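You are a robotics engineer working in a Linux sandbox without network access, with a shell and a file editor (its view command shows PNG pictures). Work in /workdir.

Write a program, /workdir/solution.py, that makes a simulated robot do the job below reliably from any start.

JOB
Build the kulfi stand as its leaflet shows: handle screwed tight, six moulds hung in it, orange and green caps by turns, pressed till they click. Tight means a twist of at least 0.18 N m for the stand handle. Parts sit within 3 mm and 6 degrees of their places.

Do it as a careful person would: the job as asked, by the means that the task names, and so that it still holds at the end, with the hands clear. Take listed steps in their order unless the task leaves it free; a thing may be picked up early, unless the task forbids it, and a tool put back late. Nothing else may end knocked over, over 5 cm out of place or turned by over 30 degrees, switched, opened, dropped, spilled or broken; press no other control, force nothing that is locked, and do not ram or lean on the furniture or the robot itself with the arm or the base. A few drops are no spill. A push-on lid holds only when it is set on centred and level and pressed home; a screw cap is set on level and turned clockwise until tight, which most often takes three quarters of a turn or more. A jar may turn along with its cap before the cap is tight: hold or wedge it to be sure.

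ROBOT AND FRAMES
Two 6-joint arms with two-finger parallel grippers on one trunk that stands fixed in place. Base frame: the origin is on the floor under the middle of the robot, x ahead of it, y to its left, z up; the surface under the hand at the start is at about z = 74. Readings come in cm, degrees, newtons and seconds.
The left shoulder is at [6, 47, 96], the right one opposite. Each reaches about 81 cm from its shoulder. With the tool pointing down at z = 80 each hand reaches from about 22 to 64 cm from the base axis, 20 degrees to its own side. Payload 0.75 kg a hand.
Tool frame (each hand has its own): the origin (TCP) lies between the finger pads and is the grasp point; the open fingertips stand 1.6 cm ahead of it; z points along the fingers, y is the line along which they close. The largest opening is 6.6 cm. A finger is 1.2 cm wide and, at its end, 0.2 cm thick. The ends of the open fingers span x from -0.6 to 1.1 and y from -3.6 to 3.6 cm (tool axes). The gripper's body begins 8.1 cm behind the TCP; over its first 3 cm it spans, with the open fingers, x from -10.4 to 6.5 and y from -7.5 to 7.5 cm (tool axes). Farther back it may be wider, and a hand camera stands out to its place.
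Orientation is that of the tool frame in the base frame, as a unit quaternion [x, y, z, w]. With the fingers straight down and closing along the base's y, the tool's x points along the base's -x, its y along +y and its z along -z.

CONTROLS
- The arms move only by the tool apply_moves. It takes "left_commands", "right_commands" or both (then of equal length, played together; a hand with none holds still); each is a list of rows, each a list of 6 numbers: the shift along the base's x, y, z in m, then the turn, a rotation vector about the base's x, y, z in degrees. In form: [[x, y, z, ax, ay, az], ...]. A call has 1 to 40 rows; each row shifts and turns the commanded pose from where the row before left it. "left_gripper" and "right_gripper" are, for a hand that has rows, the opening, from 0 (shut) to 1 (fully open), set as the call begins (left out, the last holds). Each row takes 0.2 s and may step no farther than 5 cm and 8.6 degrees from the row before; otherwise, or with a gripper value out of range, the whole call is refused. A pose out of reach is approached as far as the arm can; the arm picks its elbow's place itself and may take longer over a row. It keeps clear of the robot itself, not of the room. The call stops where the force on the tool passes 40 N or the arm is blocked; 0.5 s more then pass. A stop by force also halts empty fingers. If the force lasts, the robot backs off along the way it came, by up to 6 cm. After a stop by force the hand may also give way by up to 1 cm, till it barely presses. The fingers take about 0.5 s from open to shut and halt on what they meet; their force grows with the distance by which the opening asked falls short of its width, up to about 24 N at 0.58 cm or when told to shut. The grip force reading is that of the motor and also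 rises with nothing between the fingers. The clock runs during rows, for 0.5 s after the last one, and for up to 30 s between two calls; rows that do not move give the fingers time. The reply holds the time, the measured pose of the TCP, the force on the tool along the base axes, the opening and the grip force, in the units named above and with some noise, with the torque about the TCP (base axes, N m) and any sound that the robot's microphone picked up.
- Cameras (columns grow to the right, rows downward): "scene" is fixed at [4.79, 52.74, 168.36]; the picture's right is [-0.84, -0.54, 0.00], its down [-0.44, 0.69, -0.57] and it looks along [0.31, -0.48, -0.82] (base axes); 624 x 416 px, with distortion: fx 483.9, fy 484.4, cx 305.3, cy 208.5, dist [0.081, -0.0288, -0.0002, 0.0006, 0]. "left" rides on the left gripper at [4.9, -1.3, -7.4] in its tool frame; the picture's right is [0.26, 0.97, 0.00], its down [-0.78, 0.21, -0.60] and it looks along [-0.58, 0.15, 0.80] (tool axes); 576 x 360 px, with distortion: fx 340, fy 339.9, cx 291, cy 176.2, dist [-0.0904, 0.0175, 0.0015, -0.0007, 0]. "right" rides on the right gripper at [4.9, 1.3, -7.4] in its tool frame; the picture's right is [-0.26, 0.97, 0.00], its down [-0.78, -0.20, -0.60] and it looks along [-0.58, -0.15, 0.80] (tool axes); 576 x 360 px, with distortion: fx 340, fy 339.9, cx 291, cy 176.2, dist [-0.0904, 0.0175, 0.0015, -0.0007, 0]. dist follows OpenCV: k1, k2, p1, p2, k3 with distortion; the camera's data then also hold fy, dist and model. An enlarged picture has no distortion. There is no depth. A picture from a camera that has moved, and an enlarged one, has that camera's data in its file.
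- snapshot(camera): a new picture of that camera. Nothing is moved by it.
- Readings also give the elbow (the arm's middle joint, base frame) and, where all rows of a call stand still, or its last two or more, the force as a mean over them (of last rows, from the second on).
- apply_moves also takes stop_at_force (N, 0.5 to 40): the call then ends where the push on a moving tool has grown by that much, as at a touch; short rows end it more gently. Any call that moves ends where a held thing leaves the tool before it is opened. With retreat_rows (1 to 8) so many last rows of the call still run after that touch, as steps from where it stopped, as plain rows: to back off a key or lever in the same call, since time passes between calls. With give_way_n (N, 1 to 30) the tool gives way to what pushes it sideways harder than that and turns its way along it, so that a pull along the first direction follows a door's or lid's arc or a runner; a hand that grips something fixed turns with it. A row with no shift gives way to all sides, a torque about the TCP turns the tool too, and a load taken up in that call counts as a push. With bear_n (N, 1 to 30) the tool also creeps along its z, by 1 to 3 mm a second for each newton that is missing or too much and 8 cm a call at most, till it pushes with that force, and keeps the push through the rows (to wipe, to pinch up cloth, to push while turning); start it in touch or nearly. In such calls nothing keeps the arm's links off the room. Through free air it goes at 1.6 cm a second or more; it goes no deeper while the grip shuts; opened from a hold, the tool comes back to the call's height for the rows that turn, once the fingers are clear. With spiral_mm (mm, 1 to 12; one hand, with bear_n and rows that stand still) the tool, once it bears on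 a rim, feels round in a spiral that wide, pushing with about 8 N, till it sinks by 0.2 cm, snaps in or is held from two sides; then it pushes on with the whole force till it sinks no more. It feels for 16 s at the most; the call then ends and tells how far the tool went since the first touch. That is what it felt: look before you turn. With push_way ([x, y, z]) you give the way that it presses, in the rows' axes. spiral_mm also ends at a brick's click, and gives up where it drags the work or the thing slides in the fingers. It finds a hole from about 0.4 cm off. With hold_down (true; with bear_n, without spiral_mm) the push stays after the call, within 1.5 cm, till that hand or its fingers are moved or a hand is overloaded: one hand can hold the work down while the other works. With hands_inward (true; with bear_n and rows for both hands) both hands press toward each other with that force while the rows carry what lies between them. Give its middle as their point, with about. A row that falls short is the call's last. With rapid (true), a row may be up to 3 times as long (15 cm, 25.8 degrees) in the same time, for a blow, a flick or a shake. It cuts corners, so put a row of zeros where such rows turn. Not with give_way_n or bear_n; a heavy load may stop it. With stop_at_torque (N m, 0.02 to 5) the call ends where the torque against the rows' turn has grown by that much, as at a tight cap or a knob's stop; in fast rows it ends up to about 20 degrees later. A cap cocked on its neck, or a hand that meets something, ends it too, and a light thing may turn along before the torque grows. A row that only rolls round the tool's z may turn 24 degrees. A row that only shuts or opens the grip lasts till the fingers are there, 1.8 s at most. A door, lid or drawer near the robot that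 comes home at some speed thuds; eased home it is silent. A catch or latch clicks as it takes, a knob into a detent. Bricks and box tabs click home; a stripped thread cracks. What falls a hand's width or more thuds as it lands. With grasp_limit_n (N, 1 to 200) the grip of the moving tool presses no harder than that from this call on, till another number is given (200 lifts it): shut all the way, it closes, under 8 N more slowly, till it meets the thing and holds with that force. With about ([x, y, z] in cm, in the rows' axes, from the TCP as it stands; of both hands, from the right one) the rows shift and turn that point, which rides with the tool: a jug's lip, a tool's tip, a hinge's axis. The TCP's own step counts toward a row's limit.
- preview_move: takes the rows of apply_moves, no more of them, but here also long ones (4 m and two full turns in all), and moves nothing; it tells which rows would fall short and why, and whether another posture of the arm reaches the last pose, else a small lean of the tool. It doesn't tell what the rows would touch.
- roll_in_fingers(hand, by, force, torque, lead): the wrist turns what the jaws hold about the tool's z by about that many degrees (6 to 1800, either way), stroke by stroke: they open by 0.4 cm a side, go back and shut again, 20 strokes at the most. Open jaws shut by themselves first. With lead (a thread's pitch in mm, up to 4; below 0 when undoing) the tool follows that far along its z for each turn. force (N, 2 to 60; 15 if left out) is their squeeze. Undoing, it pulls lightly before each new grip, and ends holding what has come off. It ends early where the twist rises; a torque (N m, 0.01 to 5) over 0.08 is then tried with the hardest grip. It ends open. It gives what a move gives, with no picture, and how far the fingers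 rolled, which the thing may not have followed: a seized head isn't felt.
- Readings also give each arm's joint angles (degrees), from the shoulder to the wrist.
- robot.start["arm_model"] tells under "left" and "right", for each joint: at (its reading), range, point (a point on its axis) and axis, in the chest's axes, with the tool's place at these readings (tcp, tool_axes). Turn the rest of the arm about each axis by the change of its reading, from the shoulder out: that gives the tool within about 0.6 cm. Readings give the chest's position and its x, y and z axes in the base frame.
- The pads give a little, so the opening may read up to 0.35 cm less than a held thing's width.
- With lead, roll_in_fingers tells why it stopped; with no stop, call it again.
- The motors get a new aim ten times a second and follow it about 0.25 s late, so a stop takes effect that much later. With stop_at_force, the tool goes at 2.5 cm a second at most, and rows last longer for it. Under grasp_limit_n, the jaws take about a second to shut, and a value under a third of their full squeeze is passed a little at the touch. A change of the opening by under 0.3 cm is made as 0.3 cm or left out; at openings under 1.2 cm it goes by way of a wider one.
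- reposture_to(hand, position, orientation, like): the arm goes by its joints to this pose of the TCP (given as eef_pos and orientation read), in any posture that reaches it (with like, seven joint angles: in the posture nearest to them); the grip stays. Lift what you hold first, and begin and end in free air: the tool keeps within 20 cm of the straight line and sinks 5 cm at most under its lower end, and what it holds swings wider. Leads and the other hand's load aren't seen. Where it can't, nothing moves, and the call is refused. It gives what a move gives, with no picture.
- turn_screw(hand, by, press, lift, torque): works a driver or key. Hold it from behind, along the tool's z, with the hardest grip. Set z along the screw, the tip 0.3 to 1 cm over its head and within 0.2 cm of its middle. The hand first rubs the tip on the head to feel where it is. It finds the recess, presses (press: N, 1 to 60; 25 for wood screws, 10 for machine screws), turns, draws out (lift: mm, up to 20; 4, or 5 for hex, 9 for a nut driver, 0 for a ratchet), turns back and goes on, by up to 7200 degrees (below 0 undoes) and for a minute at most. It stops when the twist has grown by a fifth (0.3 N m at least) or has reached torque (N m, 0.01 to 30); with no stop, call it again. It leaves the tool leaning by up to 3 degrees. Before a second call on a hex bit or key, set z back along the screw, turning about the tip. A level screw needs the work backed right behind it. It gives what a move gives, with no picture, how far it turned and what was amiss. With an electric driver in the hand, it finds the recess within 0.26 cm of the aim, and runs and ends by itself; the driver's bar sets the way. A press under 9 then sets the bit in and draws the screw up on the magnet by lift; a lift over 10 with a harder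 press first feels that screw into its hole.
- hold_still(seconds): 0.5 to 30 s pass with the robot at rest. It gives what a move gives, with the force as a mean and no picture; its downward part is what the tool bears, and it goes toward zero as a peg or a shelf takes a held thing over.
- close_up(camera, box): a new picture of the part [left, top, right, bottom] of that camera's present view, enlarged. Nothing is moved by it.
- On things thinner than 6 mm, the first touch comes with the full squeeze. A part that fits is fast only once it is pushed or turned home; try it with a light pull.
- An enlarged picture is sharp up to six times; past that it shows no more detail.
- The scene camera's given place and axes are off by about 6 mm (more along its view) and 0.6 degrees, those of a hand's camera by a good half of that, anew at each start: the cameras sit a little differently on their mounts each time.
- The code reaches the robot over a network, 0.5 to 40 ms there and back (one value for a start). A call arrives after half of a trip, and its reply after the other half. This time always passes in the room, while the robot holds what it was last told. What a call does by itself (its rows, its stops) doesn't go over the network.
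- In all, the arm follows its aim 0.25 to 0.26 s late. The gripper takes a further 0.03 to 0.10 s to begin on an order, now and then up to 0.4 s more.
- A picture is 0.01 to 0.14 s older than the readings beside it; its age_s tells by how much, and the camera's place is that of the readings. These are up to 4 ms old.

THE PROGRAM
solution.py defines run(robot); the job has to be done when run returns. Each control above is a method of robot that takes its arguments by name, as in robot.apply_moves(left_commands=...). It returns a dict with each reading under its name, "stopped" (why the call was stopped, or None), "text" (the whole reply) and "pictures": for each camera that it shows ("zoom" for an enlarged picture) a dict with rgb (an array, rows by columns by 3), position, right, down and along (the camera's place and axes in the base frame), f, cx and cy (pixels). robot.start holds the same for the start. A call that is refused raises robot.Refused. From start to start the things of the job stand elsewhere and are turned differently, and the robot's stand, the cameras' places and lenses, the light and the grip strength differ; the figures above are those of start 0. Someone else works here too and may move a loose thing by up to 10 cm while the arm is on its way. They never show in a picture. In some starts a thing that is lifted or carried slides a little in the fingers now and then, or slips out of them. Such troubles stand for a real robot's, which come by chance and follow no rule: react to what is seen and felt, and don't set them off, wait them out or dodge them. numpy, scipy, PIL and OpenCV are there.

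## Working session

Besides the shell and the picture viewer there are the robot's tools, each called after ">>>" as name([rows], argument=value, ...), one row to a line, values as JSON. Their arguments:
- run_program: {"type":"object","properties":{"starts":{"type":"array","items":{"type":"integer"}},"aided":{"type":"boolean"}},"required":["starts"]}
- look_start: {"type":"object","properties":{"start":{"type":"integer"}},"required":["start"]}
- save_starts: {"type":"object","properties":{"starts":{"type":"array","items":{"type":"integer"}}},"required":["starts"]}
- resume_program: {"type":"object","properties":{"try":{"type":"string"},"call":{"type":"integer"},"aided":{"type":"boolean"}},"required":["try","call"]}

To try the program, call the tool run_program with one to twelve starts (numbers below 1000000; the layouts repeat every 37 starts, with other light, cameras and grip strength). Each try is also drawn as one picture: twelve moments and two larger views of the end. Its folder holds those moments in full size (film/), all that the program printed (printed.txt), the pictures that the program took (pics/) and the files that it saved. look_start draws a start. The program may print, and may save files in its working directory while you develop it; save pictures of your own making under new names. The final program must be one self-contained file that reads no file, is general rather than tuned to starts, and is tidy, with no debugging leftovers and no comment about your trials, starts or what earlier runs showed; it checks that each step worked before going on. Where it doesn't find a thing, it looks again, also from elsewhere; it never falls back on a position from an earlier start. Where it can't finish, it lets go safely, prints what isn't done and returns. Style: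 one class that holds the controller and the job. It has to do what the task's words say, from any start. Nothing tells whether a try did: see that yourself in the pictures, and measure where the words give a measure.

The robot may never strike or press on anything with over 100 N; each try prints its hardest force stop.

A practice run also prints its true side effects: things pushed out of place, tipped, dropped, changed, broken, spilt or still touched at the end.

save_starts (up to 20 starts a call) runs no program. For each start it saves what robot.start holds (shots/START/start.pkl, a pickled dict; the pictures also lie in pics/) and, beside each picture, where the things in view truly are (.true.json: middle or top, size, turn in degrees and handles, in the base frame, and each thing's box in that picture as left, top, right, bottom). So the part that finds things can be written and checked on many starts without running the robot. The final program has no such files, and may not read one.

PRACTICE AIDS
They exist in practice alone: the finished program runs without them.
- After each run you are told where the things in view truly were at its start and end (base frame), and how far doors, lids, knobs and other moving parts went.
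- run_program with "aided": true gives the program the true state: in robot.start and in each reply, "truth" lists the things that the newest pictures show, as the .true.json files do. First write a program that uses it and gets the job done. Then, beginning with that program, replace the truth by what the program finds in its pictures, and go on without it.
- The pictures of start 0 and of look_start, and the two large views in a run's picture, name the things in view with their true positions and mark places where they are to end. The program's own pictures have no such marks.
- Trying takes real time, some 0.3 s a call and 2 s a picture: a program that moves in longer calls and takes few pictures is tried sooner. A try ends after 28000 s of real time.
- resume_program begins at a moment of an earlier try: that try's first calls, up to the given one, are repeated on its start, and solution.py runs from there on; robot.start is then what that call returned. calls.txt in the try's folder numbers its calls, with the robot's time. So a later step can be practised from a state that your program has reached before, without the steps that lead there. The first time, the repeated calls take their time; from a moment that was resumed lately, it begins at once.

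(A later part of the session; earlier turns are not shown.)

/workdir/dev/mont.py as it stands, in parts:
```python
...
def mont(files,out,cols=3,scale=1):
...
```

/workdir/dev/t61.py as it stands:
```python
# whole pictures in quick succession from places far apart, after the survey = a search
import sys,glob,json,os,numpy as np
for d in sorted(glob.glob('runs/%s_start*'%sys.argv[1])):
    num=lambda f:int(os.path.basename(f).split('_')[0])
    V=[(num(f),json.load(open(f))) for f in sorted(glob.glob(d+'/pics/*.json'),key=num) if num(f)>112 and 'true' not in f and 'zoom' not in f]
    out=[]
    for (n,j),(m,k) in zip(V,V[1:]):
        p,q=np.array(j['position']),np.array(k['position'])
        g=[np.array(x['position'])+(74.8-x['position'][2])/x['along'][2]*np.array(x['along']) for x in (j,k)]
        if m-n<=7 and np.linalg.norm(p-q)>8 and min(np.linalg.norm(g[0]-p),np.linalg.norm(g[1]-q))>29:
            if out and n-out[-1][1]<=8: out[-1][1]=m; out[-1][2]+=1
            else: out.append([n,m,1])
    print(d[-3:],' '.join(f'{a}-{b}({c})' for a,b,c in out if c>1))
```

>>> run_program(starts=[173,174,175,176,177,178,179,180], aided=false)

```text
start 173: the program ran to its end; ended at 1392 s after 1231 calls; force stops 0; side effects: none; picture: runs/060_start173/film.png
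truly, at the start (base frame, cm): kulfi stand foot middle [46.3, -6.8, 79.1], turned 167.0 degrees; black sleeve middle [35.4, 28.9, 77.7], turned -20.0 degrees; holed disc middle [58.0, -38.0, 75.8], turned -2.0 degrees; kulfi mould middle [41.5, 21.9, 76.5], turned 39.0 degrees; kulfi mould middle [51.7, 31.4, 79.1], turned -76.0 degrees; kulfi mould middle [62.6, 24.5, 79.5], turned 93.0 degrees; kulfi mould middle [39.9, 14.0, 79.1], turned 18.0 degrees; kulfi mould middle [55.0, 16.1, 79.5], turned 93.0 degrees; kulfi mould middle [63.0, 16.5, 79.5], turned 93.0 degrees; stand handle middle [32.2, 11.3, 75.7], turned 124.0 degrees; orange cap middle [36.7, -25.5, 75.6], turned 146.0 degrees; green cap middle [37.3, -42.8, 75.6], turned 90.0 degrees; orange cap middle [37.3, -35.0, 75.6], turned 90.0 degrees; green cap middle [47.1, -21.1, 75.3], turned -155.0 degrees; orange cap middle [44.5, -35.0, 75.6], turned 90.0 degrees; green cap middle [44.7, -45.1, 75.6], turned 169.0 degrees
truly, at the end (base frame, cm): kulfi stand foot middle [39.2, -3.7, 79.1], turned 168.0 degrees; holed disc middle [39.2, -3.6, 82.0], turned 47.0 degrees; kulfi mould middle [37.3, 2.4, 80.1], turned 72.0 degrees; kulfi mould middle [41.1, -9.5, 80.1], turned -128.0 degrees; kulfi mould middle [45.3, -5.0, 80.1], turned 51.0 degrees; kulfi mould middle [35.0, -8.3, 80.1], turned -176.0 degrees; kulfi mould middle [33.2, -2.3, 80.1], turned 46.0 degrees; kulfi mould middle [43.4, 0.9, 80.1], turned 4.0 degrees; stand handle middle [39.2, -3.7, 87.2], turned 162.0 degrees; orange cap middle [45.3, -5.0, 84.0], turned -114.0 degrees; green cap middle [33.2, -2.3, 84.0], turned 100.0 degrees; orange cap middle [35.0, -8.3, 84.0], turned 156.0 degrees; green cap middle [41.1, -9.5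, 84.0], turned -142.0 degrees; orange cap middle [37.3, 2.4, 84.0], turned 5.0 degrees; green cap middle [43.4, 0.9, 84.0], turned 41.0 degrees; red tiffin tin middle [37.9, 50.2, 76.3], turned -90.0 degrees
The kulfi stand is built.

start 174: the program ran to its end; ended at 1204 s after 1089 calls; force stops 0; side effects: none; picture: runs/060_start174/film.png
truly, at the start (base frame, cm): kulfi stand foot middle [43.8, 1.4, 79.1], turned 27.0 degrees; black sleeve middle [33.0, 30.9, 77.7], turned -138.0 degrees; holed disc middle [59.8, -29.7, 75.8], turned 98.0 degrees; kulfi mould middle [44.6, 33.8, 79.5], turned 88.0 degrees; kulfi mould middle [51.8, 39.9, 79.1], turned -123.0 degrees; kulfi mould middle [60.6, 33.4, 79.5], turned 88.0 degrees; kulfi mould middle [46.5, 17.7, 79.1], turned 72.0 degrees; kulfi mould middle [52.3, 25.6, 79.5], turned 88.0 degrees; kulfi mould middle [54.7, 18.4, 79.1], turned 175.0 degrees; stand handle middle [33.3, 18.1, 76.1], turned 0.0 degrees; orange cap middle [27.2, -17.2, 75.3], turned 158.0 degrees; green cap middle [30.2, -35.2, 75.6], turned 169.0 degrees; orange cap middle [32.3, -25.0, 75.6], turned 90.0 degrees; green cap middle [39.8, -15.0, 75.6], turned 6.0 degrees; orange cap middle [39.5, -25.0, 75.6], turned 90.0 degrees; green cap middle [42.9, -33.9, 75.6], turned 114.0 degrees
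truly, at the end (base frame, cm): kulfi stand foot middle [33.9, -0.1, 79.1], turned -173.0 degrees; holed disc middle [34.0, -0.1, 82.0], turned -60.0 degrees; kulfi mould middle [30.9, -5.4, 80.1], turned 15.0 degrees; kulfi mould middle [30.9, 5.2, 80.1], turned -167.0 degrees; kulfi mould middle [40.1, -0.1, 80.1], turned 127.0 degrees; kulfi mould middle [37.2, -5.5, 80.1], turned 167.0 degrees; kulfi mould middle [27.7, -0.2, 80.1], turned 143.0 degrees; kulfi mould middle [37.1, 5.3, 80.1], turned -91.0 degrees; stand handle middle [33.9, -0.1, 87.2], turned -141.0 degrees; orange cap middle [30.9, 5.2, 84.0], turned 88.0 degrees; green cap middle [37.1, 5.3, 84.0], turned 143.0 degrees; orange cap middle [30.9, -5.4, 84.0], turned 98.0 degrees; green cap middle [27.7, -0.2, 84.0], turned 151.0 degrees; orange cap middle [40.1, -0.1, 84.0], turned -25.0 degrees; green cap middle [37.2, -5.5, 84.0], turned -147.0 degrees; red tiffin tin middle [32.9, 60.2, 76.3], turned -90.0 degrees
The kulfi stand is built.

start 175: the program ran to its end; ended at 1979 s after 1404 calls; force stops 0; side effects: none; picture: runs/060_start175/film.png
truly, at the start (base frame, cm): kulfi stand foot middle [58.2, 9.8, 79.1], turned 35.0 degrees; black sleeve middle [68.9, 49.8, 76.9], turned 80.0 degrees; holed disc middle [58.0, -20.0, 75.8], turned -90.0 degrees; kulfi mould middle [45.8, 39.7, 79.5], turned 90.0 degrees; kulfi mould middle [53.8, 39.7, 79.5], turned 90.0 degrees; kulfi mould middle [70.1, 40.9, 76.0], turned -98.0 degrees; kulfi mould middle [50.1, 24.8, 79.1], turned -166.0 degrees; kulfi mould middle [53.8, 31.7, 79.5], turned 90.0 degrees; kulfi mould middle [62.3, 25.4, 79.1], turned 135.0 degrees; stand handle middle [40.0, 22.0, 75.7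], turned -33.0 degrees; orange cap middle [37.1, -6.8, 75.4], turned 114.0 degrees; green cap middle [34.6, -30.3, 75.6], turned 114.0 degrees; orange cap middle [32.0, -16.0, 75.3], turned 57.0 degrees; green cap middle [50.6, -6.7, 75.4], turned 85.0 degrees; orange cap middle [44.5, -20.0, 75.6], turned 90.0 degrees; green cap middle [44.5, -27.8, 75.6], turned 90.0 degrees
truly, at the end (base frame, cm): kulfi stand foot middle [44.8, 9.1, 79.1], turned 45.0 degrees; holed disc middle [44.7, 9.1, 82.0], turned -31.0 degrees; kulfi mould middle [44.6, 2.9, 80.1], turned -62.0 degrees; kulfi mould middle [50.0, 5.9, 80.1], turned 77.0 degrees; kulfi mould middle [39.4, 12.2, 80.1], turned -157.0 degrees; kulfi mould middle [44.9, 15.3, 80.1], turned -179.0 degrees; kulfi mould middle [39.4, 6.1, 80.1], turned -51.0 degrees; kulfi mould middle [50.2, 12.1, 80.1], turned 57.0 degrees; stand handle middle [44.8, 9.1, 87.2], turned 82.0 degrees; orange cap middle [44.9, 15.3, 84.0], turned 106.0 degrees; green cap middle [44.6, 2.9, 84.0], turned -10.0 degrees; orange cap middle [39.4, 6.1, 84.0], turned -105.0 degrees; green cap middle [39.4, 12.2, 84.0], turned 51.0 degrees; orange cap middle [50.0, 5.9, 84.0], turned 65.0 degrees; green cap middle [50.2, 12.1, 84.0], turned -159.0 degrees; tiffin lid middle [43.0, 54.8, 75.4], turned 90.0 degrees
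The kulfi stand is built.

start 176: the program ran to its end; ended at 1633 s after 1435 calls; force stops 0; side effects: none; picture: runs/060_start176/film.png
truly, at the start (base frame, cm): kulfi stand foot middle [38.7, 5.2, 79.1], turned -39.0 degrees; black sleeve middle [39.4, 24.8, 77.7], turned -173.0 degrees; holed disc middle [56.3, -17.8, 75.8], turned 3.0 degrees; kulfi mould middle [44.7, 34.7, 79.5], turned 88.0 degrees; kulfi mould middle [55.3, 40.5, 79.1], turned -146.0 degrees; kulfi mould middle [63.0, 41.0, 79.1], turned -20.0 degrees; kulfi mould middle [44.4, 26.7, 79.5], turned 88.0 degrees; kulfi mould middle [52.4, 26.3, 79.5], turned 88.0 degrees; kulfi mould middle [60.4, 26.0, 79.5], turned 88.0 degrees; stand handle middle [32.4, 30.9, 75.9], turned -163.0 degrees; orange cap middle [28.6, -12.1, 75.3], turned 89.0 degrees; green cap middle [32.3, -32.8, 75.6], turned 90.0 degrees; orange cap middle [32.3, -25.0, 75.6], turned 90.0 degrees; green cap middle [40.5, -14.7, 75.6], turned 85.0 degrees; orange cap middle [39.5, -25.0, 75.6], turned 90.0 degrees; green cap middle [41.4, -35.3, 75.6], turned -112.0 degrees
truly, at the end (base frame, cm): kulfi stand foot middle [33.6, 1.3, 79.1], turned 179.0 degrees; holed disc middle [33.6, 1.3, 82.0], turned -25.0 degrees; kulfi mould middle [28.5, -2.2, 80.1], turned 11.0 degrees; kulfi mould middle [34.2, -4.8, 80.1], turned -157.0 degrees; kulfi mould middle [39.2, -1.3, 80.1], turned -21.0 degrees; kulfi mould middle [28.0, 4.0, 80.1], turned 54.0 degrees; kulfi mould middle [38.8, 4.8, 80.1], turned 175.0 degrees; kulfi mould middle [33.2, 7.5, 80.1], turned 16.0 degrees; stand handle middle [33.6, 1.3, 87.2], turned -82.0 degrees; orange cap middle [38.8, 4.8, 84.0], turned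 7.0 degrees; green cap middle [28.5, -2.2, 84.0], turned -81.0 degrees; orange cap middle [28.0, 4.0, 84.0], turned 11.0 degrees; green cap middle [39.2, -1.3, 84.0], turned 20.0 degrees; orange cap middle [34.2, -4.8, 84.0], turned 152.0 degrees; green cap middle [33.2, 7.5, 84.0], turned 170.0 degrees; red tiffin tin middle [32.9, 60.2, 76.3], turned -90.0 degrees
The kulfi stand is built.

start 177: the program ran to its end; ended at 1457 s after 1254 calls; force stops 0; side effects: none; picture: runs/060_start177/film.png
truly, at the start (base frame, cm): kulfi stand foot middle [56.9, 3.9, 79.1], turned 18.0 degrees; black sleeve middle [48.1, 41.6, 77.7], turned 27.0 degrees; holed disc middle [66.6, -16.7, 75.8], turned 93.0 degrees; kulfi mould middle [42.6, 32.7, 79.1], turned 60.0 degrees; kulfi mould middle [60.0, 35.0, 79.5], turned 90.0 degrees; kulfi mould middle [68.0, 35.0, 79.5], turned 90.0 degrees; kulfi mould middle [52.0, 27.0, 79.5], turned 90.0 degrees; kulfi mould middle [60.0, 27.0, 79.5], turned 90.0 degrees; kulfi mould middle [65.7, 19.2, 79.1], turned -143.0 degrees; stand handle middle [38.5, 16.0, 75.3], turned -119.0 degrees; orange cap middle [40.7, -14.9, 75.6], turned -151.0 degrees; green cap middle [42.3, -32.8, 75.6], turned 90.0 degrees; orange cap middle [37.7, -23.0, 75.4], turned 25.0 degrees; green cap middle [51.3, -11.1, 75.3], turned 100.0 degrees; orange cap middle [46.3, -25.1, 75.6], turned -173.0 degrees; green cap middle [49.8, -37.1, 75.6], turned -59.0 degrees
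truly, at the end (base frame, cm): kulfi stand foot middle [45.6, 10.4, 79.1], turned 21.0 degrees; holed disc middle [45.6, 10.3, 82.0], turned 134.0 degrees; kulfi mould middle [43.9, 4.3, 80.1], turned 3.0 degrees; kulfi mould middle [50.0, 6.0, 80.1], turned -180.0 degrees; kulfi mould middle [51.6, 11.8, 80.1], turned 5.0 degrees; kulfi mould middle [39.6, 8.7, 80.1], turned 80.0 degrees; kulfi mould middle [41.3, 14.7, 80.1], turned 37.0 degrees; kulfi mould middle [47.3, 16.2, 80.1], turned 112.0 degrees; stand handle middle [45.6, 10.4, 87.2], turned 178.0 degrees; orange cap middle [44.0, 4.3, 84.0], turned -160.0 degrees; green cap middle [39.6, 8.7, 84.0], turned -89.0 degrees; orange cap middle [41.3, 14.7, 84.0], turned -105.0 degrees; green cap middle [47.3, 16.2, 84.0], turned 132.0 degrees; orange cap middle [51.6, 11.8, 84.0], turned -100.0 degrees; green cap middle [50.0, 6.0, 84.0], turned -105.0 degrees; red tiffin tin middle [42.9, 60.2, 76.3], turned -90.0 degrees
The kulfi stand is built.

start 178: the program ran to its end; ended at 1273 s after 1117 calls; force stops 0; side effects: none; picture: runs/060_start178/film.png
truly, at the start (base frame, cm): kulfi stand foot middle [42.7, -11.3, 79.1], turned -14.0 degrees; black sleeve middle [35.1, 20.8, 77.7], turned -171.0 degrees; holed disc middle [53.7, -32.7, 75.8], turned 78.0 degrees; kulfi mould middle [40.7, 23.9, 79.1], turned 75.0 degrees; kulfi mould middle [48.1, 26.3, 79.1], turned -170.0 degrees; kulfi mould middle [57.4, 26.8, 79.1], turned -123.0 degrees; kulfi mould middle [40.4, 9.6, 79.5], turned 93.0 degrees; kulfi mould middle [48.4, 10.0, 79.5], turned 93.0 degrees; kulfi mould middle [62.4, 13.8, 78.3], turned -120.0 degrees; stand handle middle [34.5, 4.9, 76.1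], turned 76.0 degrees; orange cap middle [28.5, -28.3, 75.3], turned -2.0 degrees; green cap middle [29.3, -51.9, 75.4], turned 78.0 degrees; orange cap middle [32.3, -40.0, 75.6], turned 90.0 degrees; green cap middle [39.5, -32.2, 75.6], turned 90.0 degrees; orange cap middle [39.5, -40.0, 75.6], turned 90.0 degrees; green cap middle [39.5, -47.8, 75.6], turned 90.0 degrees
truly, at the end (base frame, cm): kulfi stand foot middle [33.7, -10.2, 79.1], turned -24.0 degrees; holed disc middle [33.7, -10.2, 82.0], turned 122.0 degrees; kulfi mould middle [27.6, -10.4, 80.1], turned -93.0 degrees; kulfi mould middle [39.9, -10.0, 80.1], turned -149.0 degrees; kulfi mould middle [30.4, -4.9, 80.1], turned -180.0 degrees; kulfi mould middle [30.9, -15.7, 80.1], turned -166.0 degrees; kulfi mould middle [37.1, -15.4, 80.1], turned 161.0 degrees; kulfi mould middle [36.7, -4.8, 80.1], turned 140.0 degrees; stand handle middle [33.7, -10.2, 87.2], turned -77.0 degrees; orange cap middle [30.9, -15.7, 84.0], turned -64.0 degrees; green cap middle [37.1, -15.4, 84.0], turned 39.0 degrees; orange cap middle [39.9, -10.0, 84.0], turned -125.0 degrees; green cap middle [36.7, -4.8, 84.0], turned 108.0 degrees; orange cap middle [30.4, -4.9, 84.0], turned 21.0 degrees; green cap middle [27.6, -10.4, 84.0], turned 131.0 degrees; red tiffin tin middle [32.9, 45.2, 76.3], turned -90.0 degrees
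The kulfi stand is built.

start 179: the program ran to its end; ended at 1355 s after 1195 calls; force stops 0; side effects: none; picture: runs/060_start179/film.png
truly, at the start (base frame, cm): kulfi stand foot middle [54.2, 3.3, 79.1], turned -96.0 degrees; black sleeve middle [37.2, 36.1, 77.7], turned -162.0 degrees; holed disc middle [55.1, -18.5, 75.8], turned 5.0 degrees; kulfi mould middle [41.9, 31.0, 79.5], turned 94.0 degrees; kulfi mould middle [49.8, 31.6, 79.5], turned 94.0 degrees; kulfi mould middle [54.8, 44.8, 75.8], turned 7.0 degrees; kulfi mould middle [32.5, 23.4, 76.6], turned -69.0 degrees; kulfi mould middle [50.4, 23.6, 79.5], turned 94.0 degrees; kulfi mould middle [58.4, 24.2, 79.5], turned 94.0 degrees; stand handle middle [28.8, 18.5, 75.7], turned -130.0 degrees; orange cap middle [29.8, -16.0, 75.6], turned -39.0 degrees; green cap middle [33.2, -35.0, 75.6], turned 139.0 degrees; orange cap middle [30.6, -25.1, 75.6], turned -73.0 degrees; green cap middle [38.1, -11.8, 75.5], turned 90.0 degrees; orange cap middle [40.6, -24.5, 75.6], turned 95.0 degrees; green cap middle [47.3, -34.6, 75.6], turned 151.0 degrees
truly, at the end (base frame, cm): kulfi stand foot middle [34.1, 1.6, 79.1], turned -62.0 degrees; holed disc middle [34.1, 1.6, 82.0], turned 29.0 degrees; kulfi mould middle [28.8, -1.4, 80.1], turned -48.0 degrees; kulfi mould middle [34.1, -4.5, 80.1], turned 63.0 degrees; kulfi mould middle [39.6, 4.7, 80.1], turned 118.0 degrees; kulfi mould middle [28.8, 4.9, 80.1], turned 0.0 degrees; kulfi mould middle [39.5, -1.5, 80.1], turned -63.0 degrees; kulfi mould middle [34.2, 7.9, 80.1], turned -149.0 degrees; stand handle middle [34.1, 1.6, 87.2], turned -157.0 degrees; orange cap middle [34.2, 7.9, 84.0], turned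 26.0 degrees; green cap middle [34.1, -4.5, 84.0], turned 133.0 degrees; orange cap middle [28.8, -1.4, 84.0], turned 24.0 degrees; green cap middle [39.6, 4.7, 84.0], turned 95.0 degrees; orange cap middle [39.5, -1.5, 84.0], turned 1.0 degrees; green cap middle [28.8, 4.9, 84.0], turned -10.0 degrees; tiffin lid middle [38.0, 49.8, 75.4], turned 90.0 degrees
The kulfi stand is built.

start 180: the program ran to its end; ended at 1693 s after 1399 calls; force stops 0; side effects: none; picture: runs/060_start180/film.png
truly, at the start (base frame, cm): kulfi stand foot middle [48.7, 7.1, 79.1], turned -57.0 degrees; black sleeve middle [39.7, 44.8, 77.7], turned -161.0 degrees; holed disc middle [62.9, -19.5, 75.8], turned -88.0 degrees; kulfi mould middle [46.9, 41.9, 76.5], turned 92.0 degrees; kulfi mould middle [59.2, 46.5, 79.1], turned 3.0 degrees; kulfi mould middle [69.8, 54.2, 75.8], turned 150.0 degrees; kulfi mould middle [52.0, 32.0, 79.5], turned 90.0 degrees; kulfi mould middle [60.0, 32.0, 79.5], turned 90.0 degrees; kulfi mould middle [76.7, 40.8, 75.8], turned 48.0 degrees; stand handle middle [37.7, 33.0, 75.8], turned 103.0 degrees; orange cap middle [37.2, -7.8, 75.2], turned 2.0 degrees; green cap middle [40.4, -28.8, 75.6], turned 77.0 degrees; orange cap middle [42.2, -20.2, 75.6], turned 92.0 degrees; green cap middle [49.1, -12.2, 75.6], turned 92.0 degrees; orange cap middle [49.4, -20.0, 75.6], turned 92.0 degrees; green cap middle [49.5, -31.7, 75.6], turned -94.0 degrees
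truly, at the end (base frame, cm): kulfi stand foot middle [43.3, 12.9, 79.1], turned -62.0 degrees; holed disc middle [43.3, 13.0, 82.0], turned -32.0 degrees; kulfi mould middle [38.0, 16.2, 80.1], turned -150.0 degrees; kulfi mould middle [37.8, 10.0, 80.1], turned 177.0 degrees; kulfi mould middle [43.5, 19.2, 80.1], turned -102.0 degrees; kulfi mould middle [48.5, 9.6, 80.1], turned -132.0 degrees; kulfi mould middle [48.8, 15.8, 80.1], turned -176.0 degrees; kulfi mould middle [43.1, 6.8, 80.1], turned 82.0 degrees; stand handle middle [43.3, 12.9, 87.2], turned 37.0 degrees; orange cap middle [43.5, 19.2, 84.0], turned -27.0 degrees; green cap middle [38.0, 16.2, 84.0], turned -5.0 degrees; orange cap middle [48.5, 9.6, 84.0], turned 72.0 degrees; green cap middle [48.8, 15.8, 84.0], turned -16.0 degrees; orange cap middle [37.8, 10.0, 84.0], turned 30.0 degrees; green cap middle [43.1, 6.8, 84.0], turned -128.0 degrees; tiffin lid middle [48.0, 54.8, 75.4], turned 90.0 degrees
The kulfi stand is built.
```

```bash
cd /workdir; cmp solution.py runs/060_start180/solution.py && echo same; cat runs/060_*/printed.txt | sort | uniq -c; python3 dev/t61.py 060; python3 - <<'E'
import glob,os,cv2,sys; sys.path.insert(0,'dev'); from mont import mont
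ims=[]
for d in sorted(glob.glob('runs/059_*')+glob.glob('runs/060_*')):
    f=max(glob.glob(d+'/pics/*.png'),key=lambda f:int(os.path.basename(f).split('_')[0]))
    i=cv2.resize(cv2.imread(f),(384,240),interpolation=cv2.INTER_AREA); cv2.putText(i,d[-3:],(4,20),0,.7,(0,255,255),2); ims.append(i)
mont(ims,'tmp/vb.png',4)
E
```

```text
same
      8 The kulfi stand is built.
173 
174 
175 1123-1132(3)
176 139-151(2)
177 175-189(4)
178 
179 
180 935-942(2) 1440-1447(2)
```

View /workdir/tmp/vb.png

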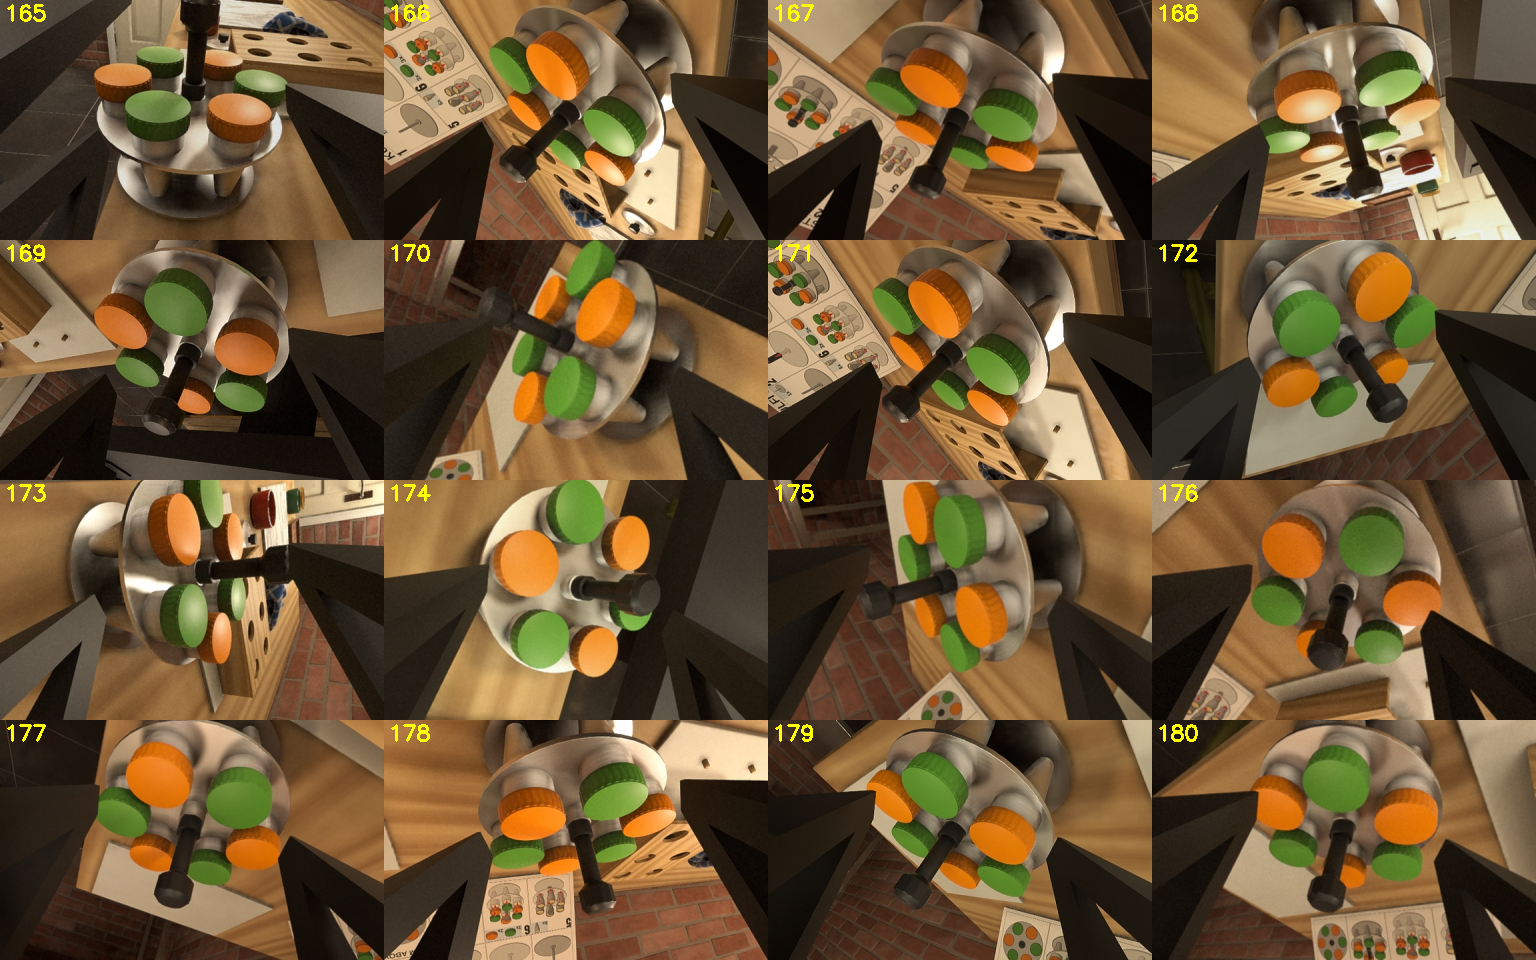

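```bash
cd /workdir && W=256 ./m 060 175 1080 1165 && cp tmp/a.png tmp/v1.png; W=256 ./m 060 177 135 220 && cp tmp/a.png tmp/v2.png; W=256 ./m 060 180 895 975 && cp tmp/a.png tmp/v3.png; python3 -c "
import cv2,numpy as np
f=lambda *a:np.vstack([np.vstack([cv2.imread(f'tmp/v{i}.png'),np.full((12,1536,3),255,np.uint8)]) for i in a])
cv2.imwrite('tmp/va.png',f(1,2,3))"
```

```text
15
16
13
```

View /workdir/tmp/va.png

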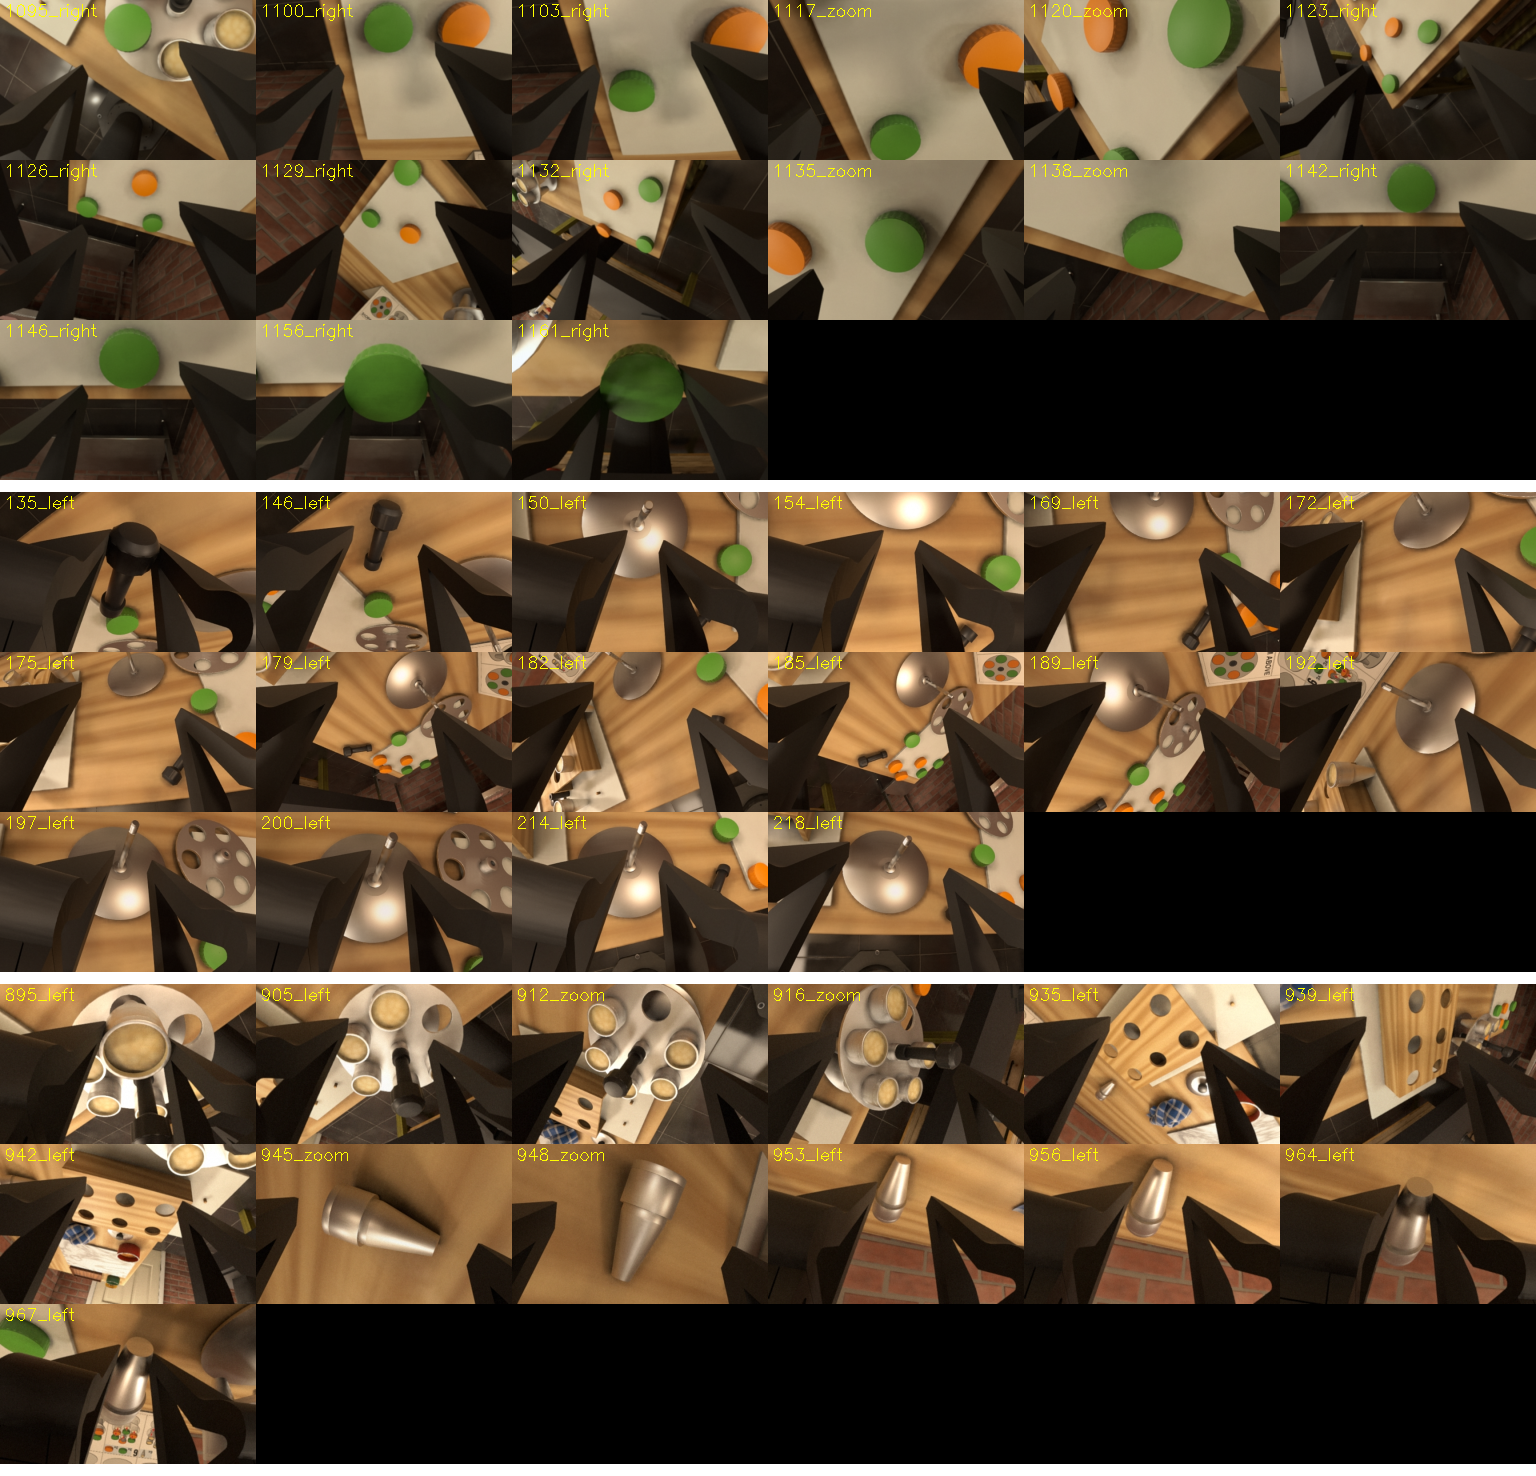

